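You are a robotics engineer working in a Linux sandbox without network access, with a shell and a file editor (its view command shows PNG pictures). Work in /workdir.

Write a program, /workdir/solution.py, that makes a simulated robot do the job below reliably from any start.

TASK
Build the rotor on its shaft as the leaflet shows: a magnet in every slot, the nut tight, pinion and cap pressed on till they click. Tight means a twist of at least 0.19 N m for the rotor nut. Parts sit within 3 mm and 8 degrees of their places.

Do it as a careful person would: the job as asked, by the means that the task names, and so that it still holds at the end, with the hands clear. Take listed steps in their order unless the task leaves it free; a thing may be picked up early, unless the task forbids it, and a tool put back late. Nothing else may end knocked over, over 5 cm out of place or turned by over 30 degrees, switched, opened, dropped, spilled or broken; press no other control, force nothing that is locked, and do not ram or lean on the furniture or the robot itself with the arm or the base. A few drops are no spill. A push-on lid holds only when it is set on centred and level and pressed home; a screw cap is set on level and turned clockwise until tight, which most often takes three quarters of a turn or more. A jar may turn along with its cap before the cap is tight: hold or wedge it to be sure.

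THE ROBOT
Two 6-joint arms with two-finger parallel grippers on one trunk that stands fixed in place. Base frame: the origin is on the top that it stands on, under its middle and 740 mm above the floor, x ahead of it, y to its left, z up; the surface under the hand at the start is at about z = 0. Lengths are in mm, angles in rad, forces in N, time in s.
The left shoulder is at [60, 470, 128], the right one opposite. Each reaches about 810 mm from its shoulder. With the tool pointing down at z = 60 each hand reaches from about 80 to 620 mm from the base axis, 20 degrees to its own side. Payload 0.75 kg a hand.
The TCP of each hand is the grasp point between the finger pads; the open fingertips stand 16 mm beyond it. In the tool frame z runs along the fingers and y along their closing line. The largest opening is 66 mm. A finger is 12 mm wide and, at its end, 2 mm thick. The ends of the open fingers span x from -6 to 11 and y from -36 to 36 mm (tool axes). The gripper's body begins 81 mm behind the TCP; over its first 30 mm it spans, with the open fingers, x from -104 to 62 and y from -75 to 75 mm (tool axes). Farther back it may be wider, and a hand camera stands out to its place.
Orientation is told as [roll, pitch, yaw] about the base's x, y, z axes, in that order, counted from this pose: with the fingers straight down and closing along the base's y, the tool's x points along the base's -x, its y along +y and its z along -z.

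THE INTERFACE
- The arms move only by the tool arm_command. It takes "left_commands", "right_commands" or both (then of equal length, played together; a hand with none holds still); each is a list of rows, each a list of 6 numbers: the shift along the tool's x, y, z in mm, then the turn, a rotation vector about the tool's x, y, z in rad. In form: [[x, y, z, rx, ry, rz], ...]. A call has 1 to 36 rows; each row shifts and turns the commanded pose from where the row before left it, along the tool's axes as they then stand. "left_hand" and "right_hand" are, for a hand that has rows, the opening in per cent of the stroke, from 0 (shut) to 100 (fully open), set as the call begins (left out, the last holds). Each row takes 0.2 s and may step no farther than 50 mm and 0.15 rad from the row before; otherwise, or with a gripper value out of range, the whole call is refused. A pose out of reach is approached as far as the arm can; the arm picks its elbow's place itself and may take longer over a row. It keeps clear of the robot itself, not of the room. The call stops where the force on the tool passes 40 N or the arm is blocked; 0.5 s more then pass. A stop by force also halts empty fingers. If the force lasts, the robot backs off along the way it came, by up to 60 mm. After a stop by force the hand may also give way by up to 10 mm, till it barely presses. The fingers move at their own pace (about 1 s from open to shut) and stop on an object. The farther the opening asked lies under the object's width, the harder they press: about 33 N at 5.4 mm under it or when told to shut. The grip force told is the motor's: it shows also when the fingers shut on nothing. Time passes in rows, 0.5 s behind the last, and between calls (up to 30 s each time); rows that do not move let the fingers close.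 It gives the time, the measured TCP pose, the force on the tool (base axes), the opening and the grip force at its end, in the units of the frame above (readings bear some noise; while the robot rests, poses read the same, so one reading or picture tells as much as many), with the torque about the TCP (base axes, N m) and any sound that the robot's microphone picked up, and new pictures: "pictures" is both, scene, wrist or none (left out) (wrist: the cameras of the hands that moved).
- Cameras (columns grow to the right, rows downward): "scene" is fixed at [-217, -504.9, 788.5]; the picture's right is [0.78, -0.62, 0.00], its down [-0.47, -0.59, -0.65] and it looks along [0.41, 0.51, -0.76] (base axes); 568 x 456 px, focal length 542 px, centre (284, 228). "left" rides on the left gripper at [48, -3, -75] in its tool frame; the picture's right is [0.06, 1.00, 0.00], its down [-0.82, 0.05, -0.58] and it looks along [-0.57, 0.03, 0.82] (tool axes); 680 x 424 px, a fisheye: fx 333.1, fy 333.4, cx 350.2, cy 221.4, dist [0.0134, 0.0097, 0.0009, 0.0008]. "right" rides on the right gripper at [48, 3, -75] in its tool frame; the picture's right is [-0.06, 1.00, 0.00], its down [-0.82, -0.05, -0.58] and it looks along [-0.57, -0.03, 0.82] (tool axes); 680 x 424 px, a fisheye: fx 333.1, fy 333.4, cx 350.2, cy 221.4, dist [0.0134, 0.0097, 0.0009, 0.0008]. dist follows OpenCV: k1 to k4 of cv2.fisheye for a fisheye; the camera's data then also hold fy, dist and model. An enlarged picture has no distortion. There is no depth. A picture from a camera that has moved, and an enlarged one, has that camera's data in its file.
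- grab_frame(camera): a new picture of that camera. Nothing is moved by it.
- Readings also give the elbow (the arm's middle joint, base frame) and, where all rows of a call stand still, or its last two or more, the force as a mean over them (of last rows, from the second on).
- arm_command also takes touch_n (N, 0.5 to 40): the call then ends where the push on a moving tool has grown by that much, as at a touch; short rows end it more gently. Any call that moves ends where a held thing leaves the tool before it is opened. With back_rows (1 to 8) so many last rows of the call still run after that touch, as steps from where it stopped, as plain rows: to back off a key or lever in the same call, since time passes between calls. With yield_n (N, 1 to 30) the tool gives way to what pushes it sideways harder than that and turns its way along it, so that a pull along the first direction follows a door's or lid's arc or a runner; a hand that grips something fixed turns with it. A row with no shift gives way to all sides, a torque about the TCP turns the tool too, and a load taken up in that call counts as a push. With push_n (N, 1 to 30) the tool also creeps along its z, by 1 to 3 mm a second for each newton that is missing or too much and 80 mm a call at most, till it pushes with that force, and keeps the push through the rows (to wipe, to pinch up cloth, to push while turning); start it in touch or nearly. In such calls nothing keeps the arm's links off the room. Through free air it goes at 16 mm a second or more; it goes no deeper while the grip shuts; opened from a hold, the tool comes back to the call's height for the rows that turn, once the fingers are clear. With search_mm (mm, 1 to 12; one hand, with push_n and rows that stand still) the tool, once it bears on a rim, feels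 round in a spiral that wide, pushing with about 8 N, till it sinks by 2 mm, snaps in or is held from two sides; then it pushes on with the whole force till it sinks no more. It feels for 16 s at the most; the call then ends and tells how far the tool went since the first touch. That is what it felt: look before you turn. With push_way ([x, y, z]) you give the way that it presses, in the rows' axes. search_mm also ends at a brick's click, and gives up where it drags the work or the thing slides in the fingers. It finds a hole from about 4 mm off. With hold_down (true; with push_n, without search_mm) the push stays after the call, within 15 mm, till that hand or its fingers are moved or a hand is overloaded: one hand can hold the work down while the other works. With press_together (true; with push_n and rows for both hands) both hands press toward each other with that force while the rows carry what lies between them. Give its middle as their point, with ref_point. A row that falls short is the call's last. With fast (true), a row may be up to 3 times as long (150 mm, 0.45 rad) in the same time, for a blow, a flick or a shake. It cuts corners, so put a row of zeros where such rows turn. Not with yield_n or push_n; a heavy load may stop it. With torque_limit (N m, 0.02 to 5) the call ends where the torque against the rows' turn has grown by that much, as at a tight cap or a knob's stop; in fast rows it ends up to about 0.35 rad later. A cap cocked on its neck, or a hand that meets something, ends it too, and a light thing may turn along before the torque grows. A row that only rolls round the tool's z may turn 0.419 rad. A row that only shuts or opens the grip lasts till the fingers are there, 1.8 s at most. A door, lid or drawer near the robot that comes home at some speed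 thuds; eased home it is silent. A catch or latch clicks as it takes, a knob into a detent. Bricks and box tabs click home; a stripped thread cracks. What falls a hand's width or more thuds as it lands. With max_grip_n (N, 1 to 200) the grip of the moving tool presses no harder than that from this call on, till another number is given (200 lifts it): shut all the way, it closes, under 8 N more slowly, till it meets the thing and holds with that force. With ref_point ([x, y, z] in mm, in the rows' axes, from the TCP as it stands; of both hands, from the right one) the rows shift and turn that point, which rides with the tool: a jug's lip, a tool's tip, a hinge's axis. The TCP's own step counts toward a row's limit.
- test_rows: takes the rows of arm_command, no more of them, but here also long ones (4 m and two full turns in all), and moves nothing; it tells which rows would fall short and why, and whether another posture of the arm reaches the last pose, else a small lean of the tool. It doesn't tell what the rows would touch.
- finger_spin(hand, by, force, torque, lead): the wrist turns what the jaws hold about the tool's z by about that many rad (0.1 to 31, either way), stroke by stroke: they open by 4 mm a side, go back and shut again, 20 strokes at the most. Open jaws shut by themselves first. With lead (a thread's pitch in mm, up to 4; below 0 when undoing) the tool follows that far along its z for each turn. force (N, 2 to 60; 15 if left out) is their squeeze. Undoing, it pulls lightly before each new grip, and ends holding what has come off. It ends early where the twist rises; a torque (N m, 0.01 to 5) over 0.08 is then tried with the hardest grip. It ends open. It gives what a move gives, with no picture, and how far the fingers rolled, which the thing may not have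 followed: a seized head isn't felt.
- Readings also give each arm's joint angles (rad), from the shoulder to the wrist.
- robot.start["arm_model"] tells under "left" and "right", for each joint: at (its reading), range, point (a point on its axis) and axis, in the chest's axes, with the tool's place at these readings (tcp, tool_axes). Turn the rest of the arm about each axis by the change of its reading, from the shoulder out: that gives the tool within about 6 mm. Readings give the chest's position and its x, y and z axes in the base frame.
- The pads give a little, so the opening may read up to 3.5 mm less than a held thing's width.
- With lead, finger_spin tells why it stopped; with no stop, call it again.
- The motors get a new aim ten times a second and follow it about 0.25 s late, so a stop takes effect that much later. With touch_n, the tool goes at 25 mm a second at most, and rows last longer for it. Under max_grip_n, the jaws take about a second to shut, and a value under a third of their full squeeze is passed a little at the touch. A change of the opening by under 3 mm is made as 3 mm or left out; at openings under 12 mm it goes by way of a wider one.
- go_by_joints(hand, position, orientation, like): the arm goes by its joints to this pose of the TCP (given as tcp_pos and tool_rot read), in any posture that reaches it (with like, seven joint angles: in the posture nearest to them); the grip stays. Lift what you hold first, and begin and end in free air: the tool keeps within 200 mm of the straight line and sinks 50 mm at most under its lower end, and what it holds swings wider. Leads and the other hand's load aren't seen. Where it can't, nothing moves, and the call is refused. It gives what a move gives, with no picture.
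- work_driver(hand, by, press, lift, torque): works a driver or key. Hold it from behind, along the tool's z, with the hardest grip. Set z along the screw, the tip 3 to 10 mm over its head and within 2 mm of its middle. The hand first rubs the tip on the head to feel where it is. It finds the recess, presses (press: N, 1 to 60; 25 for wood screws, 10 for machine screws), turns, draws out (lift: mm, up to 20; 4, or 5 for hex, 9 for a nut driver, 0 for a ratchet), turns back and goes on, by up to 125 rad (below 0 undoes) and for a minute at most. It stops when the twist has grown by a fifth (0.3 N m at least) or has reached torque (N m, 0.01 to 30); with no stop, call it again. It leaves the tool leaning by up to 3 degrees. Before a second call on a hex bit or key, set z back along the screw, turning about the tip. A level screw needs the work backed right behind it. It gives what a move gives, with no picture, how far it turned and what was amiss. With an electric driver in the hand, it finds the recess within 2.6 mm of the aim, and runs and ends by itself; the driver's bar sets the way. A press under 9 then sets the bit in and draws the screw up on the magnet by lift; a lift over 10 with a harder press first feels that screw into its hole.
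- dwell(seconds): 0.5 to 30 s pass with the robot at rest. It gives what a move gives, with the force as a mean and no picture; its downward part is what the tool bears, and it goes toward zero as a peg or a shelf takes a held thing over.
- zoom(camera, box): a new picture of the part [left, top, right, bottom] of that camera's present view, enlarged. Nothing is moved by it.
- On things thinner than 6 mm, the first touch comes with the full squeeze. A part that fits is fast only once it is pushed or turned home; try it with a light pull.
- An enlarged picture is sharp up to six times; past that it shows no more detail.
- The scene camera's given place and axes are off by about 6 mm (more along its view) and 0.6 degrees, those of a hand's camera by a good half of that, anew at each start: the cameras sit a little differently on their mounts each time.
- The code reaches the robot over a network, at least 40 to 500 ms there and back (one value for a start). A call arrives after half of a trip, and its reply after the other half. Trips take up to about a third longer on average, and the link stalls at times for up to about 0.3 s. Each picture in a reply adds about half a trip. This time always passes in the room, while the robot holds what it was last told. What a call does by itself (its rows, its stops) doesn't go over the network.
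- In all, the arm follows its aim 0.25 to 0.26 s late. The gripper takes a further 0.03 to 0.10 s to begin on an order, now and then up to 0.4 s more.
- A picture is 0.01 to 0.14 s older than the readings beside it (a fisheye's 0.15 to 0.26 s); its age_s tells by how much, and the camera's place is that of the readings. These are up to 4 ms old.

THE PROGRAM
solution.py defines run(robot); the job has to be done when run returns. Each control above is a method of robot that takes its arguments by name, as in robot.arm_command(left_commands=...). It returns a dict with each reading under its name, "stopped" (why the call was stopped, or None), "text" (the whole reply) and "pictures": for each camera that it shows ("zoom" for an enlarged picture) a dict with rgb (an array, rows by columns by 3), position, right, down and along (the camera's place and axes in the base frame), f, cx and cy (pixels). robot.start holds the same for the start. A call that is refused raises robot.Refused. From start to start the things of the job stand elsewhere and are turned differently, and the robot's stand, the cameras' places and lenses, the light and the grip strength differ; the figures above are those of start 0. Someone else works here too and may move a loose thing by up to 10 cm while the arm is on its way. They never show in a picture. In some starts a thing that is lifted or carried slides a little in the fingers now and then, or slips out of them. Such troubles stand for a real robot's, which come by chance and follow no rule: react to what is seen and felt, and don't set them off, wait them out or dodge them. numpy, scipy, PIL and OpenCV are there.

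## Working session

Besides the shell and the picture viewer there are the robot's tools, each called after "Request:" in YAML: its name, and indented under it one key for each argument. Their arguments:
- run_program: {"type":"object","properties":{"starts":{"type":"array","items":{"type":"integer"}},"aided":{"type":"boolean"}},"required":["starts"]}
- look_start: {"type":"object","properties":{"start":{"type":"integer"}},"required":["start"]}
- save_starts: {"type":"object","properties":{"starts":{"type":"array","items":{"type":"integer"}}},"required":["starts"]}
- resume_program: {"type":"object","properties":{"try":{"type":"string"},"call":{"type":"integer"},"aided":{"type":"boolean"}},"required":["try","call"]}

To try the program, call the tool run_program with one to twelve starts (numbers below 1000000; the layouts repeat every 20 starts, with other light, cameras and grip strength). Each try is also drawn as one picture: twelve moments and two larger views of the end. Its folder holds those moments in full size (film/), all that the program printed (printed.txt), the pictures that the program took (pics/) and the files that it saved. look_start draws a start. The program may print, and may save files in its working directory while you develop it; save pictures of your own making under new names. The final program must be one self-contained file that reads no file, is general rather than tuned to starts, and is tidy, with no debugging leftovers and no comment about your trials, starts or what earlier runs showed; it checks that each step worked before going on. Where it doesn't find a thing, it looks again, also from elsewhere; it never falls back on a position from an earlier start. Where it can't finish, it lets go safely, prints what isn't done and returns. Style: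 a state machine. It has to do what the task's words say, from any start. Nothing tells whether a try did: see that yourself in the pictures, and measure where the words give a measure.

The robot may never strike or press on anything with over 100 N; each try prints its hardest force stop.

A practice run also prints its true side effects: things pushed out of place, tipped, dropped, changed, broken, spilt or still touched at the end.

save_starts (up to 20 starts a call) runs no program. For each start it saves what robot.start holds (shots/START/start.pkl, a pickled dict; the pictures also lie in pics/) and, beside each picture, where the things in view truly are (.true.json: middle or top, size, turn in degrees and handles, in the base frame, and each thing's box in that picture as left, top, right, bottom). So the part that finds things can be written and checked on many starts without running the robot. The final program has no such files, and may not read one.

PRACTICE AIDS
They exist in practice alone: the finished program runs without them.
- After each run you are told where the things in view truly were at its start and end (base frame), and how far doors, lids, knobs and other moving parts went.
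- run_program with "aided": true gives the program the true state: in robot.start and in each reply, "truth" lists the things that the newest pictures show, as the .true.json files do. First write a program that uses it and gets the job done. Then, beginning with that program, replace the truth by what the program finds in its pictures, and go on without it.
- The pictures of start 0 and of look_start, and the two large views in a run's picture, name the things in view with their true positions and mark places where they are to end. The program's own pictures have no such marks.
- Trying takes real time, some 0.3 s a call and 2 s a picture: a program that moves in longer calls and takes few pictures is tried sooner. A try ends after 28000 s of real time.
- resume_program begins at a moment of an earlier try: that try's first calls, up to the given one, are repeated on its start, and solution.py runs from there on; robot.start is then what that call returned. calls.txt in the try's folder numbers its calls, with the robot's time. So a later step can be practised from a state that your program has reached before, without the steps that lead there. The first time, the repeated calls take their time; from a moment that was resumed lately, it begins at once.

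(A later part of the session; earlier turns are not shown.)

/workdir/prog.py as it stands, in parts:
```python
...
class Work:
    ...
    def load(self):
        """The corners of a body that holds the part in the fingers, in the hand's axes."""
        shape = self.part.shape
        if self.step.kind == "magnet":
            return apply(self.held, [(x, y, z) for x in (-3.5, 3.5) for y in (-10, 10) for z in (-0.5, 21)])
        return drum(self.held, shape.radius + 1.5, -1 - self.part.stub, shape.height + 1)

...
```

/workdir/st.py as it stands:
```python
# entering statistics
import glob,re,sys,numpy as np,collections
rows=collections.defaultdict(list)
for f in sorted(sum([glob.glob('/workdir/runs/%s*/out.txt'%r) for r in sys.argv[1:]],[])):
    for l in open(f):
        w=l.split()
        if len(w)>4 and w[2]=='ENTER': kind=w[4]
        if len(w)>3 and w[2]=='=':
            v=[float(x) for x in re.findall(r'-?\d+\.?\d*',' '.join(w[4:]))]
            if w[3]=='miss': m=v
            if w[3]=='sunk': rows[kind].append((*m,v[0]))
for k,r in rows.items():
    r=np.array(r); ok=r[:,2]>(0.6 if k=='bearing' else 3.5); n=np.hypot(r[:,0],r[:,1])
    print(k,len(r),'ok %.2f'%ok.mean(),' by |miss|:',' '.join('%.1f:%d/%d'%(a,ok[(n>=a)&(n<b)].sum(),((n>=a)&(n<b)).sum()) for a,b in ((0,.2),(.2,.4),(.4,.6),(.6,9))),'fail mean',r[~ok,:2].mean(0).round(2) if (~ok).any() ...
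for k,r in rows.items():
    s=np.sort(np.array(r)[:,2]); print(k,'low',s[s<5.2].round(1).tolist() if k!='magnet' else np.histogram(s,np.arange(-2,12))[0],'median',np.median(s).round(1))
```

Request:
run_program:
  starts: [112,113,114,115,116,117,118,119,120,121,122,123]

```text
start 112: the program ran to its end; ended at 1462 s after 612 calls; force stops 0; side effects: none; picture: runs/051_start112/film.png
truly, at the start (base frame, mm): brass end ring middle [24.0, 187.0, 4.0], turned -143.0 degrees; brass end ring middle [117.0, 228.0, 4.0], turned -173.0 degrees; slotted rotor core middle [202.0, 158.0, 10.0], turned 162.0 degrees; slotted rotor core middle [259.0, 329.0, 10.0], turned -168.0 degrees; rotor magnet middle [109.0, -117.0, 16.0], turned -117.0 degrees; rotor magnet middle [93.0, -149.0, 16.0], turned -117.0 degrees; rotor magnet middle [76.0, -182.0, 16.0], turned -117.0 degrees; rotor magnet middle [60.0, -214.0, 16.0], turned -117.0 degrees; rotor magnet middle [43.0, -246.0, 16.0], turned -117.0 degrees; rotor magnet middle [27.0, -278.0, 16.0], turned -117.0 degrees; rotor magnet middle [168.0, -148.0, 16.0], turned -117.0 degrees; rotor magnet middle [151.0, -180.0, 16.0], turned -117.0 degrees; rotor magnet middle [135.0, -212.0, 16.0], turned -117.0 degrees; rotor magnet middle [119.0, -244.0, 16.0], turned -117.0 degrees; rotor magnet middle [102.0, -276.0, 16.0], turned -117.0 degrees; rotor magnet middle [86.0, -308.0, 16.0], turned -117.0 degrees
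truly, at the end (base frame, mm): brass end ring middle [200.0, 40.0, 98.0], turned 179.0 degrees; brass end ring middle [200.0, 40.0, 50.0], turned 177.0 degrees; slotted rotor core middle [200.0, 40.0, 64.0], turned 176.0 degrees; slotted rotor core middle [200.0, 40.0, 84.0], turned 178.0 degrees; pinion bearing middle [200.0, 40.0, 133.0], turned -65.0 degrees; rotor nut middle [200.0, 40.0, 107.0], turned 96.0 degrees; sun pinion middle [200.0, 40.0, 124.0], turned 165.0 degrees; retaining cap middle [200.0, 40.0, 145.0], turned -79.0 degrees; magnet comb middle [97.0, -213.0, 6.0], turned -117.0 degrees; pinion block middle [246.0, -116.0, 10.0], turned -88.0 degrees; rotor shaft middle [200.0, 40.0, 63.0], turned 179.0 degrees
The nut is tightened with 0.40 N m.
The pinion is pressed on; its click was heard.
The cap is pressed on; its click was heard.

start 113: the program ran to its end; ended at 1292 s after 690 calls; force stops 0; side effects: none; picture: runs/051_start113/film.png
truly, at the start (base frame, mm): brass end ring middle [99.0, 15.0, 4.0], turned -171.0 degrees; brass end ring middle [54.0, 104.0, 4.0], turned 154.0 degrees; slotted rotor core middle [199.0, 91.0, 10.0], turned 134.0 degrees; slotted rotor core middle [198.0, 213.0, 10.0], turned -169.0 degrees; rotor magnet middle [3.0, -152.0, 16.0], turned -65.0 degrees; rotor magnet middle [17.0, -185.0, 16.0], turned -65.0 degrees; rotor magnet middle [32.0, -218.0, 16.0], turned -65.0 degrees; rotor magnet middle [47.0, -250.0, 16.0], turned -65.0 degrees; rotor magnet middle [62.0, -283.0, 16.0], turned -65.0 degrees; rotor magnet middle [77.0, -316.0, 16.0], turned -65.0 degrees; rotor magnet middle [63.0, -125.0, 16.0], turned -65.0 degrees; rotor magnet middle [78.0, -157.0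, 16.0], turned -65.0 degrees; rotor magnet middle [92.0, -190.0, 16.0], turned -65.0 degrees; rotor magnet middle [107.0, -223.0, 16.0], turned -65.0 degrees; rotor magnet middle [122.0, -256.0, 16.0], turned -65.0 degrees; rotor magnet middle [137.0, -288.0, 16.0], turned -65.0 degrees
truly, at the end (base frame, mm): brass end ring middle [200.0, -60.0, 98.0], turned 177.0 degrees; brass end ring middle [200.0, -60.0, 50.0], turned -180.0 degrees; slotted rotor core middle [200.0, -60.0, 64.0], turned 178.0 degrees; slotted rotor core middle [200.0, -60.0, 84.0], turned 178.0 degrees; rotor magnet middle [182.0, -49.0, 64.0], turned -32.0 degrees; rotor magnet middle [200.0, -39.0, 64.0], turned 88.0 degrees; rotor magnet middle [219.0, -51.0, 64.0], turned 28.0 degrees; rotor magnet middle [217.0, -71.0, 64.0], turned -32.0 degrees; rotor magnet middle [200.0, -81.0, 64.0], turned -92.0 degrees; rotor magnet middle [182.0, -70.0, 64.0], turned -152.0 degrees; rotor magnet middle [182.0, -49.0, 84.0], turned -31.0 degrees; rotor magnet middle [201.0, -40.0, 84.0], turned 88.0 degrees; rotor magnet middle [218.0, -50.0, 84.0], turned 28.0 degrees; rotor magnet middle [218.0, -71.0, 84.0], turned -32.0 degrees; rotor magnet middle [199.0, -81.0, 84.0], turned -92.0 degrees; rotor magnet middle [181.0, -70.0, 84.0], turned -152.0 degrees
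The nut is tightened with 0.39 N m.
The pinion is pressed on; its click was heard.
The cap is pressed on; its click was heard.

start 114: the program ran to its end; ended at 1097 s after 612 calls; force stops 0; side effects: none; picture: runs/051_start114/film.png
truly, at the start (base frame, mm): brass end ring middle [104.0, 97.0, 4.0], turned -141.0 degrees; brass end ring middle [77.0, 239.0, 4.0], turned 156.0 degrees; slotted rotor core middle [201.0, 90.0, 10.0], turned 156.0 degrees; slotted rotor core middle [198.0, 263.0, 10.0], turned -161.0 degrees; rotor magnet middle [0.0, -150.0, 16.0], turned -71.0 degrees; rotor magnet middle [12.0, -184.0, 16.0], turned -71.0 degrees; rotor magnet middle [24.0, -218.0, 16.0], turned -71.0 degrees; rotor magnet middle [36.0, -252.0, 16.0], turned -71.0 degrees; rotor magnet middle [48.0, -286.0, 16.0], turned -71.0 degrees; rotor magnet middle [60.0, -320.0, 16.0], turned -71.0 degrees; rotor magnet middle [62.0, -128.0, 16.0], turned -71.0 degrees; rotor magnet middle [74.0, -162.0, 16.0], turned -71.0 degrees; rotor magnet middle [86.0, -196.0, 16.0], turned -71.0 degrees; rotor magnet middle [98.0, -230.0, 16.0], turned -71.0 degrees; rotor magnet middle [110.0, -264.0, 16.0], turned -71.0 degrees; rotor magnet middle [122.0, -298.0, 16.0], turned -71.0 degrees
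truly, at the end (base frame, mm): brass end ring middle [200.0, -10.0, 50.0], turned 176.0 degrees; brass end ring middle [200.0, -10.0, 98.0], turned 179.0 degrees; slotted rotor core middle [200.0, -10.0, 64.0], turned 178.0 degrees; slotted rotor core middle [200.0, -10.0, 84.0], turned 176.0 degrees; rotor magnet middle [182.0, 1.0, 64.0], turned -33.0 degrees; rotor magnet middle [201.0, 10.0, 64.0], turned 87.0 degrees; rotor magnet middle [219.0, -1.0, 64.0], turned 27.0 degrees; rotor magnet middle [217.0, -21.0, 64.0], turned -32.0 degrees; rotor magnet middle [200.0, -31.0, 64.0], turned -92.0 degrees; rotor magnet middle [182.0, -21.0, 64.0], turned -152.0 degrees; rotor magnet middle [183.0, 2.0, 84.0], turned -34.0 degrees; rotor magnet middle [202.0, 11.0, 84.0], turned 86.0 degrees; rotor magnet middle [220.0, -1.0, 84.0], turned 26.0 degrees; rotor magnet middle [217.0, -22.0, 84.0], turned -33.0 degrees; rotor magnet middle [199.0, -31.0, 84.0], turned -94.0 degrees; rotor magnet middle [182.0, -20.0, 84.0], turned -154.0 degrees
The nut is tightened with 0.38 N m.
The pinion is pressed on; its click was heard.
The cap is pressed on; its click was heard.

start 115: the program ran to its end; ended at 1056 s after 552 calls; force stops 0; side effects: none; picture: runs/051_start115/film.png
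truly, at the start (base frame, mm): brass end ring middle [82.0, 194.0, 4.0], turned -162.0 degrees; brass end ring middle [145.0, 319.0, 4.0], turned 125.0 degrees; slotted rotor core middle [75.0, 84.0, 10.0], turned 172.0 degrees; slotted rotor core middle [191.0, 194.0, 10.0], turned -129.0 degrees; rotor magnet middle [119.0, -109.0, 16.0], turned -88.0 degrees; rotor magnet middle [120.0, -145.0, 16.0], turned -88.0 degrees; rotor magnet middle [122.0, -181.0, 16.0], turned -88.0 degrees; rotor magnet middle [123.0, -217.0, 16.0], turned -88.0 degrees; rotor magnet middle [125.0, -253.0, 16.0], turned -88.0 degrees; rotor magnet middle [126.0, -289.0, 16.0], turned -88.0 degrees; rotor magnet middle [185.0, -106.0, 16.0], turned -88.0 degrees; rotor magnet middle [186.0, -142.0, 16.0], turned -88.0 degrees; rotor magnet middle [188.0, -178.0, 16.0], turned -88.0 degrees; rotor magnet middle [189.0, -214.0, 16.0], turned -88.0 degrees; rotor magnet middle [191.0, -250.0, 16.0], turned -88.0 degrees; rotor magnet middle [192.0, -286.0, 16.0], turned -88.0 degrees
truly, at the end (base frame, mm): brass end ring middle [201.0, 40.0, 98.0], turned -180.0 degrees; brass end ring middle [200.0, 40.0, 50.0], turned 178.0 degrees; slotted rotor core middle [200.0, 40.0, 84.0], turned 179.0 degrees; slotted rotor core middle [200.0, 40.0, 64.0], turned 179.0 degrees; pinion bearing middle [200.0, 40.0, 133.0], turned -73.0 degrees; rotor nut middle [200.0, 40.0, 107.0], turned 95.0 degrees; sun pinion middle [200.0, 40.0, 124.0], turned 168.0 degrees; retaining cap middle [200.0, 40.0, 145.0], turned 123.0 degrees; magnet comb middle [156.0, -197.0, 6.0], turned -88.0 degrees; rotor shaft middle [200.0, 40.0, 63.0], turned 178.0 degrees; pinion block middle [276.0, -74.0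, 10.0], turned -97.0 degrees
The nut is tightened with 0.38 N m.
The pinion is pressed on; its click was heard.
The cap is pressed on; its click was heard.

start 116: the program ran to its end; ended at 1270 s after 614 calls; force stops 0; side effects: none; picture: runs/051_start116/film.png
truly, at the start (base frame, mm): brass end ring middle [85.0, 108.0, 4.0], turned 163.0 degrees; brass end ring middle [48.0, 324.0, 4.0], turned -175.0 degrees; slotted rotor core middle [212.0, 179.0, 10.0], turned 176.0 degrees; slotted rotor core middle [179.0, 289.0, 10.0], turned -178.0 degrees; rotor magnet middle [80.0, -89.0, 16.0], turned -86.0 degrees; rotor magnet middle [83.0, -125.0, 16.0], turned -86.0 degrees; rotor magnet middle [85.0, -161.0, 16.0], turned -86.0 degrees; rotor magnet middle [88.0, -197.0, 16.0], turned -86.0 degrees; rotor magnet middle [90.0, -232.0, 16.0], turned -86.0 degrees; rotor magnet middle [92.0, -268.0, 16.0], turned -86.0 degrees; rotor magnet middle [146.0, -84.0, 16.0], turned -86.0 degrees; rotor magnet middle [149.0, -120.0, 16.0], turned -86.0 degrees; rotor magnet middle [151.0, -156.0, 16.0], turned -86.0 degrees; rotor magnet middle [153.0, -192.0, 16.0], turned -86.0 degrees; rotor magnet middle [156.0, -228.0, 16.0], turned -86.0 degrees; rotor magnet middle [158.0, -264.0, 16.0], turned -86.0 degrees
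truly, at the end (base frame, mm): brass end ring middle [200.0, 40.0, 50.0], turned -180.0 degrees; brass end ring middle [200.0, 40.0, 98.0], turned 178.0 degrees; slotted rotor core middle [200.0, 40.0, 64.0], turned 178.0 degrees; slotted rotor core middle [200.0, 40.0, 84.0], turned 177.0 degrees; pinion bearing middle [200.0, 40.0, 133.0], turned -41.0 degrees; rotor nut middle [200.0, 40.0, 107.0], turned -24.0 degrees; sun pinion middle [200.0, 40.0, 124.0], turned 90.0 degrees; retaining cap middle [200.0, 40.0, 145.0], turned -87.0 degrees; magnet comb middle [120.0, -176.0, 6.0], turned -86.0 degrees; rotor shaft middle [200.0, 40.0, 63.0], turned 179.0 degrees; pinion block middle [246.0, -77.0, 10.0], turned -85.0 degrees; leaflet middle [464.0, 52.0, 133.0], turned -105.0 degrees
The nut is tightened with 0.42 N m.
The pinion is pressed on; its click was heard.
The cap is pressed on; its click was heard.

start 117: the program ran to its end; ended at 1161 s after 609 calls; force stops 0; side effects: none; picture: runs/051_start117/film.png
truly, at the start (base frame, mm): brass end ring middle [55.0, 182.0, 4.0], turned -155.0 degrees; brass end ring middle [54.0, 292.0, 4.0], turned 140.0 degrees; slotted rotor core middle [84.0, 75.0, 10.0], turned -160.0 degrees; slotted rotor core middle [162.0, 301.0, 10.0], turned -139.0 degrees; rotor magnet middle [2.0, -100.0, 16.0], turned -80.0 degrees; rotor magnet middle [8.0, -136.0, 16.0], turned -80.0 degrees; rotor magnet middle [15.0, -171.0, 16.0], turned -80.0 degrees; rotor magnet middle [21.0, -207.0, 16.0], turned -80.0 degrees; rotor magnet middle [28.0, -242.0, 16.0], turned -80.0 degrees; rotor magnet middle [34.0, -277.0, 16.0], turned -80.0 degrees; rotor magnet middle [67.0, -89.0, 16.0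], turned -80.0 degrees; rotor magnet middle [73.0, -124.0, 16.0], turned -80.0 degrees; rotor magnet middle [80.0, -159.0, 16.0], turned -80.0 degrees; rotor magnet middle [86.0, -195.0, 16.0], turned -80.0 degrees; rotor magnet middle [93.0, -230.0, 16.0], turned -80.0 degrees; rotor magnet middle [99.0, -266.0, 16.0], turned -80.0 degrees
truly, at the end (base frame, mm): brass end ring middle [200.0, 40.0, 98.0], turned 178.0 degrees; brass end ring middle [200.0, 40.0, 50.0], turned 178.0 degrees; slotted rotor core middle [200.0, 40.0, 84.0], turned 178.0 degrees; slotted rotor core middle [200.0, 40.0, 64.0], turned 178.0 degrees; rotor magnet middle [201.0, 60.0, 64.0], turned -92.0 degrees; rotor magnet middle [218.0, 50.0, 64.0], turned 28.0 degrees; rotor magnet middle [218.0, 29.0, 64.0], turned -31.0 degrees; rotor magnet middle [200.0, 19.0, 64.0], turned -90.0 degrees; rotor magnet middle [182.0, 30.0, 64.0], turned -151.0 degrees; rotor magnet middle [182.0, 51.0, 84.0], turned -32.0 degrees; rotor magnet middle [201.0, 61.0, 84.0], turned -92.0 degrees; rotor magnet middle [219.0, 50.0, 84.0], turned 28.0 degrees; rotor magnet middle [218.0, 29.0, 84.0], turned -31.0 degrees; rotor magnet middle [199.0, 19.0, 84.0], turned -92.0 degrees; rotor magnet middle [182.0, 30.0, 84.0], turned -153.0 degrees; pinion bearing middle [200.0, 40.0, 133.0], turned -37.0 degrees
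The nut is tightened with 0.41 N m.
The pinion is pressed on; its click was heard.
The cap is pressed on; its click was heard.

start 118: the program ran to its end; ended at 1002 s after 536 calls; force stops 0; side effects: none; picture: runs/051_start118/film.png
truly, at the start (base frame, mm): brass end ring middle [19.0, 150.0, 4.0], turned -175.0 degrees; brass end ring middle [61.0, 257.0, 4.0], turned 164.0 degrees; slotted rotor core middle [91.0, 41.0, 10.0], turned -175.0 degrees; slotted rotor core middle [162.0, 170.0, 10.0], turned -154.0 degrees; rotor magnet middle [27.0, -124.0, 16.0], turned -59.0 degrees; rotor magnet middle [45.0, -155.0, 16.0], turned -59.0 degrees; rotor magnet middle [64.0, -186.0, 16.0], turned -59.0 degrees; rotor magnet middle [83.0, -217.0, 16.0], turned -59.0 degrees; rotor magnet middle [101.0, -247.0, 16.0], turned -59.0 degrees; rotor magnet middle [120.0, -278.0, 16.0], turned -59.0 degrees; rotor magnet middle [83.0, -90.0, 16.0], turned -59.0 degrees; rotor magnet middle [102.0, -121.0, 16.0], turned -59.0 degrees; rotor magnet middle [121.0, -152.0, 16.0], turned -59.0 degrees; rotor magnet middle [139.0, -183.0, 16.0], turned -59.0 degrees; rotor magnet middle [158.0, -213.0, 16.0], turned -59.0 degrees; rotor magnet middle [176.0, -244.0, 16.0], turned -59.0 degrees
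truly, at the end (base frame, mm): brass end ring middle [201.0, -10.0, 98.0], turned -180.0 degrees; brass end ring middle [200.0, -10.0, 50.0], turned -180.0 degrees; slotted rotor core middle [200.0, -10.0, 84.0], turned 178.0 degrees; slotted rotor core middle [200.0, -10.0, 64.0], turned 178.0 degrees; rotor magnet middle [182.0, 1.0, 64.0], turned -32.0 degrees; rotor magnet middle [201.0, 10.0, 64.0], turned 89.0 degrees; rotor magnet middle [218.0, -1.0, 64.0], turned 28.0 degrees; rotor magnet middle [218.0, -21.0, 64.0], turned -31.0 degrees; rotor magnet middle [199.0, -31.0, 64.0], turned -93.0 degrees; rotor magnet middle [182.0, -20.0, 64.0], turned -152.0 degrees; rotor magnet middle [181.0, 1.0, 84.0], turned -32.0 degrees; rotor magnet middle [201.0, 10.0, 84.0], turned 88.0 degrees; rotor magnet middle [218.0, -1.0, 84.0], turned 27.0 degrees; rotor magnet middle [218.0, -22.0, 84.0], turned -32.0 degrees; rotor magnet middle [199.0, -31.0, 84.0], turned 88.0 degrees; rotor magnet middle [182.0, -20.0, 84.0], turned -153.0 degrees
The nut is tightened with 0.38 N m.
The pinion is pressed on; its click was heard.
The cap is pressed on; its click was heard.

start 119: the program ran to its end; ended at 1218 s after 561 calls; force stops 0; side effects: none; picture: runs/051_start119/film.png
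truly, at the start (base frame, mm): brass end ring middle [56.0, 102.0, 4.0], turned -166.0 degrees; brass end ring middle [91.0, 232.0, 4.0], turned 138.0 degrees; slotted rotor core middle [201.0, 166.0, 10.0], turned 148.0 degrees; slotted rotor core middle [200.0, 264.0, 10.0], turned -133.0 degrees; rotor magnet middle [121.0, -55.0, 16.0], turned -89.0 degrees; rotor magnet middle [121.0, -91.0, 16.0], turned -89.0 degrees; rotor magnet middle [122.0, -127.0, 16.0], turned -89.0 degrees; rotor magnet middle [123.0, -163.0, 16.0], turned -89.0 degrees; rotor magnet middle [124.0, -199.0, 16.0], turned -89.0 degrees; rotor magnet middle [125.0, -235.0, 16.0], turned -89.0 degrees; rotor magnet middle [187.0, -54.0, 16.0], turned -89.0 degrees; rotor magnet middle [187.0, -90.0, 16.0], turned -89.0 degrees; rotor magnet middle [188.0, -126.0, 16.0], turned -89.0 degrees; rotor magnet middle [189.0, -162.0, 16.0], turned -89.0 degrees; rotor magnet middle [190.0, -198.0, 16.0], turned -89.0 degrees; rotor magnet middle [191.0, -234.0, 16.0], turned -89.0 degrees
truly, at the end (base frame, mm): brass end ring middle [200.0, 40.0, 50.0], turned 177.0 degrees; brass end ring middle [200.0, 40.0, 98.0], turned 180.0 degrees; slotted rotor core middle [200.0, 40.0, 64.0], turned 178.0 degrees; slotted rotor core middle [200.0, 40.0, 84.0], turned 177.0 degrees; rotor magnet middle [183.0, 52.0, 64.0], turned 148.0 degrees; rotor magnet middle [201.0, 61.0, 64.0], turned 89.0 degrees; rotor magnet middle [219.0, 50.0, 64.0], turned 29.0 degrees; rotor magnet middle [218.0, 29.0, 64.0], turned -31.0 degrees; rotor magnet middle [200.0, 19.0, 64.0], turned -91.0 degrees; rotor magnet middle [182.0, 30.0, 64.0], turned -152.0 degrees; rotor magnet middle [182.0, 51.0, 84.0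], turned -33.0 degrees; rotor magnet middle [201.0, 60.0, 84.0], turned 87.0 degrees; rotor magnet middle [218.0, 49.0, 84.0], turned 27.0 degrees; rotor magnet middle [217.0, 28.0, 84.0], turned -34.0 degrees; rotor magnet middle [199.0, 18.0, 84.0], turned -93.0 degrees; rotor magnet middle [181.0, 30.0, 84.0], turned -152.0 degrees
The nut is tightened with 0.37 N m.
The pinion is pressed on; its click was heard.
The cap is pressed on; its click was heard.

start 120: the program ran to its end; ended at 1045 s after 550 calls; force stops 0; side effects: none; picture: runs/051_start120/film.png
truly, at the start (base frame, mm): brass end ring middle [183.0, 150.0, 4.0], turned -164.0 degrees; brass end ring middle [61.0, 237.0, 4.0], turned 163.0 degrees; slotted rotor core middle [183.0, 59.0, 10.0], turned 154.0 degrees; slotted rotor core middle [212.0, 240.0, 10.0], turned -141.0 degrees; rotor magnet middle [44.0, -91.0, 16.0], turned -92.0 degrees; rotor magnet middle [43.0, -127.0, 16.0], turned -92.0 degrees; rotor magnet middle [42.0, -163.0, 16.0], turned -92.0 degrees; rotor magnet middle [41.0, -199.0, 16.0], turned -92.0 degrees; rotor magnet middle [40.0, -235.0, 16.0], turned -92.0 degrees; rotor magnet middle [38.0, -271.0, 16.0], turned -92.0 degrees; rotor magnet middle [110.0, -93.0, 16.0], turned -92.0 degrees; rotor magnet middle [109.0, -129.0, 16.0], turned -92.0 degrees; rotor magnet middle [108.0, -165.0, 16.0], turned -92.0 degrees; rotor magnet middle [107.0, -201.0, 16.0], turned -92.0 degrees; rotor magnet middle [106.0, -237.0, 16.0], turned -92.0 degrees; rotor magnet middle [104.0, -273.0, 16.0], turned -92.0 degrees
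truly, at the end (base frame, mm): brass end ring middle [200.0, -60.0, 50.0], turned 178.0 degrees; brass end ring middle [200.0, -60.0, 98.0], turned 178.0 degrees; slotted rotor core middle [200.0, -60.0, 64.0], turned 180.0 degrees; slotted rotor core middle [200.0, -60.0, 84.0], turned 179.0 degrees; rotor magnet middle [182.0, -49.0, 64.0], turned 151.0 degrees; rotor magnet middle [201.0, -39.0, 64.0], turned 90.0 degrees; rotor magnet middle [219.0, -50.0, 64.0], turned 29.0 degrees; rotor magnet middle [218.0, -70.0, 64.0], turned -30.0 degrees; rotor magnet middle [200.0, -81.0, 64.0], turned -90.0 degrees; rotor magnet middle [182.0, -70.0, 64.0], turned -150.0 degrees; rotor magnet middle [182.0, -49.0, 84.0], turned -31.0 degrees; rotor magnet middle [200.0, -38.0, 84.0], turned 89.0 degrees; rotor magnet middle [219.0, -50.0, 84.0], turned 29.0 degrees; rotor magnet middle [218.0, -70.0, 84.0], turned -32.0 degrees; rotor magnet middle [200.0, -81.0, 84.0], turned -91.0 degrees; rotor magnet middle [182.0, -70.0, 84.0], turned -152.0 degrees
The nut is tightened with 0.41 N m.
The pinion is pressed on; its click was heard.
The cap is pressed on; its click was heard.

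start 121: the program ran to its end; ended at 1100 s after 575 calls; force stops 0; side effects: none; picture: runs/051_start121/film.png
truly, at the start (base frame, mm): brass end ring middle [40.0, 95.0, 4.0], turned -160.0 degrees; brass end ring middle [41.0, 322.0, 4.0], turned 154.0 degrees; slotted rotor core middle [153.0, 144.0, 10.0], turned -171.0 degrees; slotted rotor core middle [251.0, 319.0, 10.0], turned -179.0 degrees; rotor magnet middle [63.0, -90.0, 16.0], turned -81.0 degrees; rotor magnet middle [68.0, -126.0, 16.0], turned -81.0 degrees; rotor magnet middle [73.0, -161.0, 16.0], turned -81.0 degrees; rotor magnet middle [79.0, -197.0, 16.0], turned -81.0 degrees; rotor magnet middle [84.0, -233.0, 16.0], turned -81.0 degrees; rotor magnet middle [89.0, -268.0, 16.0], turned -81.0 degrees; rotor magnet middle [128.0, -80.0, 16.0], turned -81.0 degrees; rotor magnet middle [133.0, -116.0, 16.0], turned -81.0 degrees; rotor magnet middle [139.0, -152.0, 16.0], turned -81.0 degrees; rotor magnet middle [144.0, -187.0, 16.0], turned -81.0 degrees; rotor magnet middle [149.0, -223.0, 16.0], turned -81.0 degrees; rotor magnet middle [155.0, -258.0, 16.0], turned -81.0 degrees
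truly, at the end (base frame, mm): brass end ring middle [200.0, 40.0, 50.0], turned 178.0 degrees; brass end ring middle [200.0, 40.0, 98.0], turned 177.0 degrees; slotted rotor core middle [200.0, 40.0, 64.0], turned 178.0 degrees; slotted rotor core middle [200.0, 40.0, 84.0], turned 178.0 degrees; rotor magnet middle [182.0, 52.0, 64.0], turned -32.0 degrees; rotor magnet middle [200.0, 61.0, 64.0], turned -92.0 degrees; rotor magnet middle [218.0, 50.0, 64.0], turned 27.0 degrees; rotor magnet middle [217.0, 29.0, 64.0], turned -32.0 degrees; rotor magnet middle [182.0, 30.0, 64.0], turned -152.0 degrees; rotor magnet middle [182.0, 51.0, 84.0], turned -33.0 degrees; rotor magnet middle [200.0, 61.0, 84.0], turned 87.0 degrees; rotor magnet middle [218.0, 50.0, 84.0], turned 28.0 degrees; rotor magnet middle [218.0, 29.0, 84.0], turned -32.0 degrees; rotor magnet middle [199.0, 19.0, 84.0], turned -92.0 degrees; rotor magnet middle [181.0, 31.0, 84.0], turned -151.0 degrees; pinion bearing middle [200.0, 40.0, 133.0], turned 3.0 degrees
The nut is tightened with 0.42 N m.
The pinion is pressed on; its click was heard.
The cap is pressed on; its click was heard.

start 122: the program ran to its end; ended at 1276 s after 672 calls; force stops 0; side effects: none; picture: runs/051_start122/film.png
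truly, at the start (base frame, mm): brass end ring middle [16.0, 126.0, 4.0], turned -161.0 degrees; brass end ring middle [83.0, 298.0, 4.0], turned 138.0 degrees; slotted rotor core middle [178.0, 178.0, 10.0], turned 161.0 degrees; slotted rotor core middle [177.0, 312.0, 10.0], turned 176.0 degrees; rotor magnet middle [118.0, -85.0, 16.0], turned -103.0 degrees; rotor magnet middle [110.0, -120.0, 16.0], turned -103.0 degrees; rotor magnet middle [102.0, -155.0, 16.0], turned -103.0 degrees; rotor magnet middle [94.0, -190.0, 16.0], turned -103.0 degrees; rotor magnet middle [86.0, -226.0, 16.0], turned -103.0 degrees; rotor magnet middle [78.0, -261.0, 16.0], turned -103.0 degrees; rotor magnet middle [182.0, -100.0, 16.0], turned -103.0 degrees; rotor magnet middle [174.0, -135.0, 16.0], turned -103.0 degrees; rotor magnet middle [166.0, -170.0, 16.0], turned -103.0 degrees; rotor magnet middle [158.0, -205.0, 16.0], turned -103.0 degrees; rotor magnet middle [150.0, -240.0, 16.0], turned -103.0 degrees; rotor magnet middle [142.0, -275.0, 16.0], turned -103.0 degrees
truly, at the end (base frame, mm): brass end ring middle [200.0, 40.0, 50.0], turned 178.0 degrees; brass end ring middle [200.0, 40.0, 98.0], turned 178.0 degrees; slotted rotor core middle [200.0, 40.0, 64.0], turned 179.0 degrees; slotted rotor core middle [200.0, 40.0, 84.0], turned 180.0 degrees; rotor magnet middle [181.0, 51.0, 64.0], turned 149.0 degrees; rotor magnet middle [200.0, 61.0, 64.0], turned 90.0 degrees; rotor magnet middle [218.0, 51.0, 64.0], turned 29.0 degrees; rotor magnet middle [218.0, 30.0, 64.0], turned -31.0 degrees; rotor magnet middle [199.0, 19.0, 64.0], turned -91.0 degrees; rotor magnet middle [182.0, 30.0, 64.0], turned -151.0 degrees; rotor magnet middle [181.0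, 51.0, 84.0], turned 149.0 degrees; rotor magnet middle [201.0, 61.0, 84.0], turned 90.0 degrees; rotor magnet middle [218.0, 51.0, 84.0], turned 29.0 degrees; rotor magnet middle [218.0, 30.0, 84.0], turned -30.0 degrees; rotor magnet middle [199.0, 19.0, 84.0], turned -90.0 degrees; rotor magnet middle [182.0, 30.0, 84.0], turned -151.0 degrees
The nut is tightened with 0.38 N m.
The pinion is pressed on; its click was heard.
The cap is pressed on; its click was heard.

start 123: the program ran to its end; ended at 1433 s after 644 calls; force stops 0; side effects: none; picture: runs/051_start123/film.png
truly, at the start (base frame, mm): brass end ring middle [45.0, 106.0, 4.0], turned -130.0 degrees; brass end ring middle [18.0, 242.0, 4.0], turned 160.0 degrees; slotted rotor core middle [183.0, 148.0, 10.0], turned -176.0 degrees; slotted rotor core middle [200.0, 276.0, 10.0], turned -129.0 degrees; rotor magnet middle [23.0, -92.0, 16.0], turned -93.0 degrees; rotor magnet middle [21.0, -127.0, 16.0], turned -93.0 degrees; rotor magnet middle [19.0, -163.0, 16.0], turned -93.0 degrees; rotor magnet middle [17.0, -199.0, 16.0], turned -93.0 degrees; rotor magnet middle [15.0, -235.0, 16.0], turned -93.0 degrees; rotor magnet middle [13.0, -271.0, 16.0], turned -93.0 degrees; rotor magnet middle [89.0, -95.0, 16.0], turned -93.0 degrees; rotor magnet middle [87.0, -131.0, 16.0], turned -93.0 degrees; rotor magnet middle [85.0, -167.0, 16.0], turned -93.0 degrees; rotor magnet middle [83.0, -203.0, 16.0], turned -93.0 degrees; rotor magnet middle [81.0, -239.0, 16.0], turned -93.0 degrees; rotor magnet middle [79.0, -275.0, 16.0], turned -93.0 degrees
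truly, at the end (base frame, mm): brass end ring middle [200.0, 40.0, 50.0], turned 178.0 degrees; brass end ring middle [200.0, 40.0, 98.0], turned 178.0 degrees; slotted rotor core middle [200.0, 40.0, 64.0], turned 179.0 degrees; slotted rotor core middle [200.0, 40.0, 84.0], turned 178.0 degrees; pinion bearing middle [200.0, 40.0, 133.0], turned -52.0 degrees; rotor nut middle [200.0, 40.0, 107.0], turned 96.0 degrees; sun pinion middle [200.0, 40.0, 124.0], turned 180.0 degrees; retaining cap middle [200.0, 40.0, 145.0], turned 154.0 degrees; pinion block middle [172.0, -150.0, 10.0], turned -89.0 degrees; magnet comb middle [51.0, -183.0, 6.0], turned -93.0 degrees; rotor shaft middle [200.0, 40.0, 63.0], turned 179.0 degrees
The nut is tightened with 0.39 N m.
The pinion is pressed on; its click was heard.
The cap is pressed on; its click was heard.
```

```bash
cd /workdir; W=600 ./fl2.sh 051; python3 st.py 051 | cut -c1-200 | tail -15; python3 sl.py 051 | cut -c1-200 | tail; grep -h "note" runs/051*/out.txt | cut -c14-140; sed -n 1,74p src/b_arm.py; sed -n 40,84p src/a_geom.py
```

```text
051_start112:  pre! fin pic car ent low ins;1@63: fin! sur fin pic car ent low ins;16@364: fin pic car <stop> rec sur fin fet385 rig fin pic car ent low scr tig ins;20@610: fin;
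051_start113:  pre fin pic car ent low ins;8@210: fin pic car! ent car ent low ins;15@361: fin pic car ent! car! ent! car! <the seat of the ring does not show> rec car! <the seat of the ring does not show> rec car! <the seat of the ring does not show> rec put fin! sur fin pic car ent! low ins;16@487: fin pic car ent low scr tig ins;20@688: fin;
051_start114:  pre fin pic <the fingers missed the ring> rec sur fin pic car ent low ins;16@400: fin pic car ent low scr tig ins;20@610: fin;
051_start115:  pre fin pic car ent low ins;16@343: fin sur fin fet351 rig fin pic car ent low scr tig ins;20@550: fin;
051_start116:  pre fin pic car ent low ins;16@393: fin pic <the fingers missed the nut> rec sur fin pic car ent low scr tig ins;20@612: fin;
051_start117:  pre fin pic car ent low ins;16@419: fin pic car ent low scr tig ins;20@607: fin;
051_start118:  pre fin pic car ent low ins;16@359: fin pic car ent low scr tig ins;20@534: fin;
051_start119:  pre fin pic car ent low ins;8@197: fin pic <stop> rec sur fin pic car ent low ins;15@365: fin pic car! ent low ins;16@388: fin pic car ent low scr tig ins;20@559: fin;
051_start120:  pre fin pic car ent low ins;16@352: fin pic car ent low scr tig ins;19@501: fin! sur fin pic car ent low ins pre ins pre ins;20@548: fin;
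051_start121:  pre fin pic car ent! low ins;8@211: fin pic <the fingers missed the core> rec sur fin pic car ent low ins;16@394: fin pic car ent low scr tig ins;20@573: fin;
051_start122:  pre fin pic car ent low ins;16@381: fin pic car ent low scr tig ins;20@670: fin;
051_start123:  pre fin pic car ent low ins;16@390: fin pic car ent car! <the nut does not show in the fingers> rec car! <the nut does not show in the fingers> rec car! <the nut does not show in the fingers> rec put fin pic car! <the nut does not show in the fingers> rec car! <the nut does not show in the fingers> rec car! <the nut does not show in the fingers> rec put sur fin pic car ent low scr tig ins;20@642: fin;
ring 27 ok 0.89  by |miss|: 0.0:7/7 0.2:9/10 0.4:6/6 0.6:2/4 fail mean [-0.74  0.13] ok mean [-0.02 -0.04]
core 26 ok 0.92  by |miss|: 0.0:2/2 0.2:12/14 0.4:9/9 0.6:1/1 fail mean [0.02 0.23] ok mean [ 0.14 -0.06]
magnet 152 ok 0.95  by |miss|: 0.0:32/32 0.2:62/65 0.4:40/44 0.6:10/11 fail mean [ 0.18 -0.05] ok mean [-0.03 -0.03]
nut 13 ok 0.92  by |miss|: 0.0:3/3 0.2:5/5 0.4:1/2 0.6:3/3 fail mean [ 0.38 -0.17] ok mean [0.03 0.04]
pinion 12 ok 1.00  by |miss|: 0.0:1/1 0.2:3/3 0.4:8/8 0.6:0/0 fail mean  ok mean [ 0.16 -0.08]
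bearing 12 ok 1.00  by |miss|: 0.0:0/0 0.2:6/6 0.4:5/5 0.6:1/1 fail mean  ok mean [0.08 0.14]
cap 24 ok 0.50  by |miss|: 0.0:3/5 0.2:2/11 0.4:4/5 0.6:3/3 fail mean [-0.03 -0.13] ok mean [-0.06  0.09]
ring low [0.7, 2.5, 3.0] median 9.5
core low [0.1, 0.7] median 11.4
magnet low [ 0  0  0  8  0  0  4  4 15 33 35 29 19] median 8.4
nut low [1.8] median 6.4
pinion low [] median 8.3
bearing low [1.0, 1.1, 1.1, 1.2, 1.3, 1.5, 1.6, 1.9, 3.0, 3.2, 3.3, 4.0] median 1.5
cap low [1.5, 1.7, 1.8, 1.8, 1.8, 1.9, 2.0, 2.4, 2.4, 2.5, 2.6, 2.9, 5.0, 5.1] median 3.9
051_start114 MISS rin0/pi
051_start115 
051_start116 MISS nut16/pi
051_start117 mag6/en[-0.5,-2.5,-1] cor8/pi[0.4,-2.3,3]
051_start118 
051_start119 DROP cor8/pi
051_start120 bea18/ca[-0.8,-2.2,-19]
051_start121 MISS cor8/pi
051_start122 mag5/ca[-0.0,-2.4,-1] nut16/ca[0.6,-4.0,7]
051_start123 cor8/ca[-0.1,-3.2,0]
 = note [0.22, 0.31, 0.35, 0.32, 0.38, 0.4]
 = note [0.15, 0.3, 0.38, 0.39]
 = note [0.1, 0.12, 0.24, 0.3, 0.29, 0.28, 0.3, 0.33, 0.35, 0.37, 0.36, 0.35, 0.38]
 = note [0.09, 0.16, 0.25, 0.33, 0.26, 0.34, 0.32, 0.38, 0.37]
 = note [0.12, 0.31, 0.37, 0.42]
 = note [0.14, 0.28, 0.28, 0.31, 0.3, 0.3, 0.31, 0.32, 0.36, 0.34, 0.38, 0.41]
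 = note [0.16, 0.32, 0.33, 0.37, 0.38]
 = note [0.16, 0.23, 0.29, 0.3, 0.35, 0.33, 0.37, 0.37]
 = note [0.15, 0.22, 0.41, 0.39]
 = note [0.17, 0.27, 0.3, 0.28, 0.36, 0.31, 0.39, 0.35, 0.42]
 = note [0.11, 0.21, 0.34, 0.32, 0.36, 0.34, 0.38, 0.36, 0.36, 0.38]
 = note [0.13, 0.16, 0.29, 0.24, 0.31, 0.28, 0.29, 0.39, 0.36, 0.38]


# ---------------------------------------------------------------- arms

JOINTS = [0, 1, 3, 4, 5, 6]
WAIST, SHOULDER, ELBOW, FOREARM, WRIST, ROLL = range(6)
DOWN = np.diag([-1.0, 1.0, -1.0])
# A hand's pose is that of its fingertips' middle, with z up the fingers and the camera toward -x.
TIPS = frame((0, 0, 16), DOWN)
SOFTNESS = np.array([23, 3.8, 4.4, 97, 27, 0]) * 1e-6  # rad for each N mm


class Chain:
    """An arm's kinematics by its joint readings."""

    def __init__(self, start, side):
        model = start["arm_model"][side]
        chest = frame(start["chest position"], np.transpose(start["chest axes"]))
        self.rest = np.array(model["at"])[JOINTS]
        self.limits = np.array(model["range"])[JOINTS]
        self.points = apply(chest, model["point"])[JOINTS]
        axes = np.array(model["axis"])[JOINTS] @ chest[:3, :3].T
        self.axes = axes / np.linalg.norm(axes, axis=1, keepdims=True)
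        self.hand = chest @ frame(model["tcp"], rot(rotvec(np.transpose(model["tool_axes"])))) @ TIPS

    def motion(self, joints):
        """The hand's pose and its Jacobian in base axes."""
        turn, shift, axes, points = np.eye(3), np.zeros(3), [], []
        for axis, point, angle in zip(self.axes, self.points, joints - self.rest):
            axes.append(turn @ axis)
            points.append(turn @ point + shift)
            turn = turn @ rot(axis * angle)
            shift = points[-1] - turn @ point
        pose = frame(shift, turn) @ self.hand
        return pose, np.hstack([np.cross(axes, pose[:3, 3] - points), axes]).T

    def pose(self, joints):
        return self.motion(joints)[0]

    def solve(self, goal, joints):
        """The joint angles for a pose, found from a posture near it."""
        joints = np.array(joints, float)
        for _ in range(40):
            pose, jacobian = self.motion(joints)
            error = np.r_[goal[:3, 3] - pose[:3, 3], rotvec(goal[:3, :3] @ pose[:3, :3].T)]
            step = np.linalg.lstsq(jacobian, error, rcond=1e-9)[0]
            size = np.abs(step).max()
            joints += step * 0.4 / max(size, 0.4)
            if size < 1e-4:
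                return joints
        raise Trouble("a pose is out of reach")

    def posture(self, goal):
        """The elbow-up joint angles for a hand that points roughly down."""
        reach = goal[:2, 3] - self.points[0, :2]
        now = self.hand[:2, 3] - self.points[0, :2]
        swing = wrap(np.arctan2(reach[1], reach[0]) - np.arctan2(now[1], now[0]))
        roll = wrap(yaw_of(goal) - yaw_of(self.hand) - swing)
        seed = self.rest + [swing * self.axes[0, 2], 0, 0, 0, 0, roll * self.axes[5, 2]]
        joints = self.solve(goal, seed)
        joints[ROLL] = wrap(joints[ROLL])
        return joints

    def room(self, joints):
        """How far the joints are from their nearest end, and the elbow from being too straight."""
        return min((joints - self.limits[:, 0]).min(), (self.limits[:, 1] - joints).min(), (joints[ELBOW] - 0.2) / 2)

    def line(self, start, goal, step):
        """Joint angles that lead the hand straight from one posture to another, easing in and out."""
        a, b = self.pose(start)[:3, 3], self.pose(goal)[:3, 3]
        count = int(max(norm(b - a) / step, np.abs((goal - start) * [1, 1, 1, 1, 1, 0.7]).max() / 0.1) * 1.3) + 1
        path = []
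        for t in np.arange(1, count + 1) / count:
            t -= 0.4 * np.sin(2 * np.pi * t) / (2 * np.pi)

def raised(pose, height):
    return frame((0, 0, height)) @ pose


def slid(pose, x, y, yaw):
    """A pose shifted along the base's axes and turned about its own z."""
    return frame((x, y, 0)) @ pose @ upright(0, 0, 0, yaw)


def inv(pose):
    return frame(-pose[:3, :3].T @ pose[:3, 3], pose[:3, :3].T)


def apply(pose, points):
    return np.asarray(points, float) @ pose[:3, :3].T + pose[:3, 3]


def nudge(twist):
    """The pose that shifts by twist[:3] and turns by twist[3:]."""
    return frame(twist[:3], rot(twist[3:]))


def between(a, b):
    """Pose b in the axes of pose a, as shift and rotation vector."""
    step = inv(a) @ b
    return np.r_[step[:3, 3], rotvec(step[:3, :3])]


def wrap(angle, period=2 * np.pi):
    return (angle + period / 2) % period - period / 2


def yaw_of(pose):
    """The heading of the y axis, counted from the base's y."""
    return np.arctan2(-pose[0, 1], pose[1, 1])


def norm(vector):
    return float(np.linalg.norm(vector))


def best(options):
    """Of pairs of a score and a thing, the thing with the highest score, or None."""
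    return max(options, key=lambda option: option[0], default=(0, None))[1]
```

```bash
cd /workdir; python3 - <<'E'
import pickle,glob,numpy as np
for f in sorted(glob.glob('runs/051*/log.pkl'))[:12:2]:
    L=pickle.load(open(f,'rb')); out=[]
    for n,name,k,r in L:
        if name=='arm_command' and 'torque_limit' in k:
            side='left' if 'left_commands' in k else 'right'; out.append('%.2f%s'%(r[side+'_ft_torque'][2],'*' if r['stopped'] else ''))
    print(f[9:17],' '.join(out))
E
awk '/CHOOSE 15/{f=1} f' runs/051_start113/out.txt | grep -E "see|sunk|CARRY|ENTER" | head -32 | cut -c1-135
```

```text
start112 0.02 -0.01 0.04 0.02 0.04 0.00 -0.08*
start114 0.03 0.03 0.05 0.06 0.03 0.06 -0.03*
start116 0.01 0.06 0.08 0.04 0.03 0.05 0.03 -0.03*
start118 0.07 0.05 0.02 0.06 0.08 0.02 -0.10*
start120 0.01 0.04 0.01 0.03 0.07 0.09 0.07 0.04*
start122 0.02 0.02 0.02 0.04 0.06 0.02 -0.07*
 364  713.5   see 146 l bench r28 q1.00 v1.00 s0 hand[ 0.5 -0.  -0.2 -0.  -1.8 -0.5] own[   -2.6     0.7    -0.     -0.5     0.1 -2982.
 366  719.0   see 147 l bench r28 q1.00 v1.00 s0 hand[-0.1 -0.2  0.3 -1.   0.1 -0.5] own[-0.  -0.2 -0.  -0.   0.2 -1.4]
 372  729.6   see 148 l hand r28 q1.00 v0.88 s1 hand[ 0.  0. -0.  0. -0.  0.] own[ 0.4 -0.   0.5  0.2  0.4  4.3]
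 372  729.6 CARRY 15 ring
 374  737.6   see 149 l hand r28 q1.00 v0.88 s0 hand[-0.  0. -0.  0.  0.  0.] own[ 0.   0.  -0.   0.   0.2  0. ]
 374  737.6   see 150 l fixture r59 q1.00 v0.31 s0 hand[-0.8 -0.6  0.8 -5.2  0.6 -2. ] own[-0.  0. -0. -0.  0. -0.]
 374  737.6 ENTER 15 ring
 383  751.7   see 151 l hand r28 q1.00 v0.88 s0 hand[-0.  0.  0.  0.  0.  0.] own[ 0.  -0.   0.   0.1  0.3  0.1]
 383  751.7   see 152 l fixture r59 q1.00 v0.09 s0 FAIL
 383  751.7   see 153 l fixture r59 q0.00 v0.00 s0 FAIL
 391  763.0   see 154 l hand r28 q1.00 v0.88 s0 hand[-0.  0.  0.  0.  0.  0.] own[-0.  -0.   0.   0.1  0.4  0.1]
 391  763.0   see 155 l fixture r59 q1.00 v0.09 s0 FAIL
 391  763.0   see 156 l fixture r59 q0.00 v0.00 s0 FAIL
 398  772.8   see 157 l hand r28 q0.99 v0.88 s0 hand[-0.  0.  0.  0.  0.  0.] own[-0.   0.   0.   0.1  0.1  0.3]
 398  772.8   see 158 l fixture r59 q1.00 v0.14 s0 FAIL
 398  772.8   see 159 l fixture r59 q0.00 v0.00 s0 FAIL
 400  777.2   = sunk 2.965
 400  777.2 CARRY 15 ring
 402  779.6   see 160 l hand r28 q0.49 v0.87 s4 FAIL
 402  779.6   see 161 l hand r28 q1.00 v0.87 s15 hand[ 0.  0.  0.  0. -0. -0.] own[   1.2    0.     1.3    8.3 -303.9   14.3]
 402  779.6   see 162 l fixture r59 q1.00 v0.44 s2 hand[ 0.1 -0.5 -0.8 -0.5  0.8 -0.1] own[-0. -0.  0. -0.  0. -0.]
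 402  779.6 ENTER 15 ring
 411  793.4   see 163 l hand r28 q0.99 v0.87 s0 hand[ 0.  0. -0.  0. -0.  0.] own[-0.   0.   0.   0.  -0.8 -0.1]
 411  793.4   see 164 l fixture r59 q0.00 v0.00 s0 FAIL
 411  793.4   see 165 l fixture r59 q0.00 v0.00 s0 FAIL
 420  806.3   see 166 l hand r28 q0.99 v0.87 s0 hand[ 0.  0. -0.  0. -0.  0.] own[ 0.  -0.   0.   0.2 -0.5 -0.2]
 420  806.3   see 167 l fixture r59 q0.00 v0.00 s0 FAIL
 420  806.3   see 168 l fixture r59 q0.00 v0.00 s0 FAIL
 428  817.7   see 169 l hand r28 q1.00 v0.87 s0 hand[ 0.  0. -0.  0. -0.  0.] own[ 0.  -0.   0.   0.3 -0.2  0.1]
 428  817.7   see 170 l fixture r59 q0.00 v0.00 s0 FAIL
 428  817.7   see 171 l fixture r59 q0.00 v0.00 s0 FAIL
 430  821.9   = sunk 0.703
```

```bash
cd /workdir; awk '/CHOOSE 16/{f=1} f' runs/051_start123/out.txt | grep -E "hand r14|sunk|miss|PICK" | cut -c1-125 | awk '!/FAIL/ || NR%6==0' | head -24; cat runs/0{38,39,45,51}*/out.txt | grep " hand r14 " | grep -v FAIL | sed -E 's/.* q([0-9.]+) .*/\1/' | sort -n | tr '\n' ' ' | cut -c1-400
```

```text
 395  930.3 PICK 16 nut
 400  939.5   see 146 l hand r14 q0.97 v0.81 s0 hand[-0. -0.  0. -0. -0. -0.] own[-0.3 -0.  -0.4 -0.2  0.6 -8.7]
 403  950.1   see 147 l hand r14 q0.75 v0.80 s0 hand[-0. -0. -0. -0. -0.  0.] own[ 0.   0.  -0.1  0.1  0.3 -1.4]
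 409  960.1   see 149 l hand r14 q0.88 v0.80 s0 hand[-0.  0. -0. -0. -0. -0.] own[ 0.   0.   0.  -0.1 -0.4  0.5]
 411  965.0   = miss [ 0.38 -0.17]
 411  965.0   = sunk 1.761
 413  967.6   see 156 l hand r14 q0.35 v0.78 s2 FAIL
 417  973.3   see 162 l hand r14 q0.31 v0.78 s2 FAIL
 421  979.1   see 168 l hand r14 q0.35 v0.78 s2 FAIL
 432 1006.6 PICK 16 nut
 438 1017.7   see 170 l hand r14 q0.92 v0.82 s1 hand[ 0.  0.  0. -0. -0.  0.] own[-0.4  0.   0.   0.8 -2.3 14.1]
 441 1028.0   see 174 l hand r14 q0.68 v0.82 s10 FAIL
 445 1033.6   see 180 l hand r14 q0.67 v0.82 s10 FAIL
 449 1039.5   see 186 l hand r14 q0.70 v0.82 s10 FAIL
 470 1091.5 PICK 16 nut
 474 1099.0   see 191 l hand r14 q0.95 v0.81 s0 hand[-0. -0.  0.  0.  0.  0.] own[-0.2  0.  -0.3  0.   0.7  0.9]
 477 1109.4   see 192 l hand r14 q0.78 v0.80 s0 hand[-0. -0. -0. -0.  0.  0.] own[ 0.   0.  -0.1  0.3  0.1 -1.3]
 480 1113.8   see 194 l hand r14 q0.84 v0.80 s0 hand[-0.  0.  0.  0. -0.  0.] own[-0.  -0.   0.   0.2 -0.1  0.2]
 481 1116.9   = miss [-0.01  0.46]
 481 1116.9   = sunk 6.685
 548 1230.5 PICK 17 pinion
 561 1257.9   = miss [-0.37 -0.17]
 561 1257.9   = sunk 7.766
 578 1294.6 PICK 18 bearing
0.75 0.75 0.75 0.76 0.76 0.77 0.77 0.78 0.79 0.80 0.80 0.81 0.81 0.81 0.82 0.82 0.82 0.82 0.82 0.83 0.83 0.83 0.83 0.83 0.83 0.83 0.84 0.84 0.84 0.84 0.85 0.85 0.85 0.85 0.85 0.85 0.85 0.85 0.85 0.85 0.85 0.86 0.86 0.86 0.86 0.86 0.86 0.86 0.86 0.86 0.86 0.87 0.87 0.87 0.87 0.87 0.88 0.88 0.88 0.88 0.88 0.88 0.88 0.88 0.89 0.89 0.89 0.89 0.89 0.89 0.89 0.89 0.90 0.90 0.90 0.90 0.90 0.90 0.90 0.91 
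```

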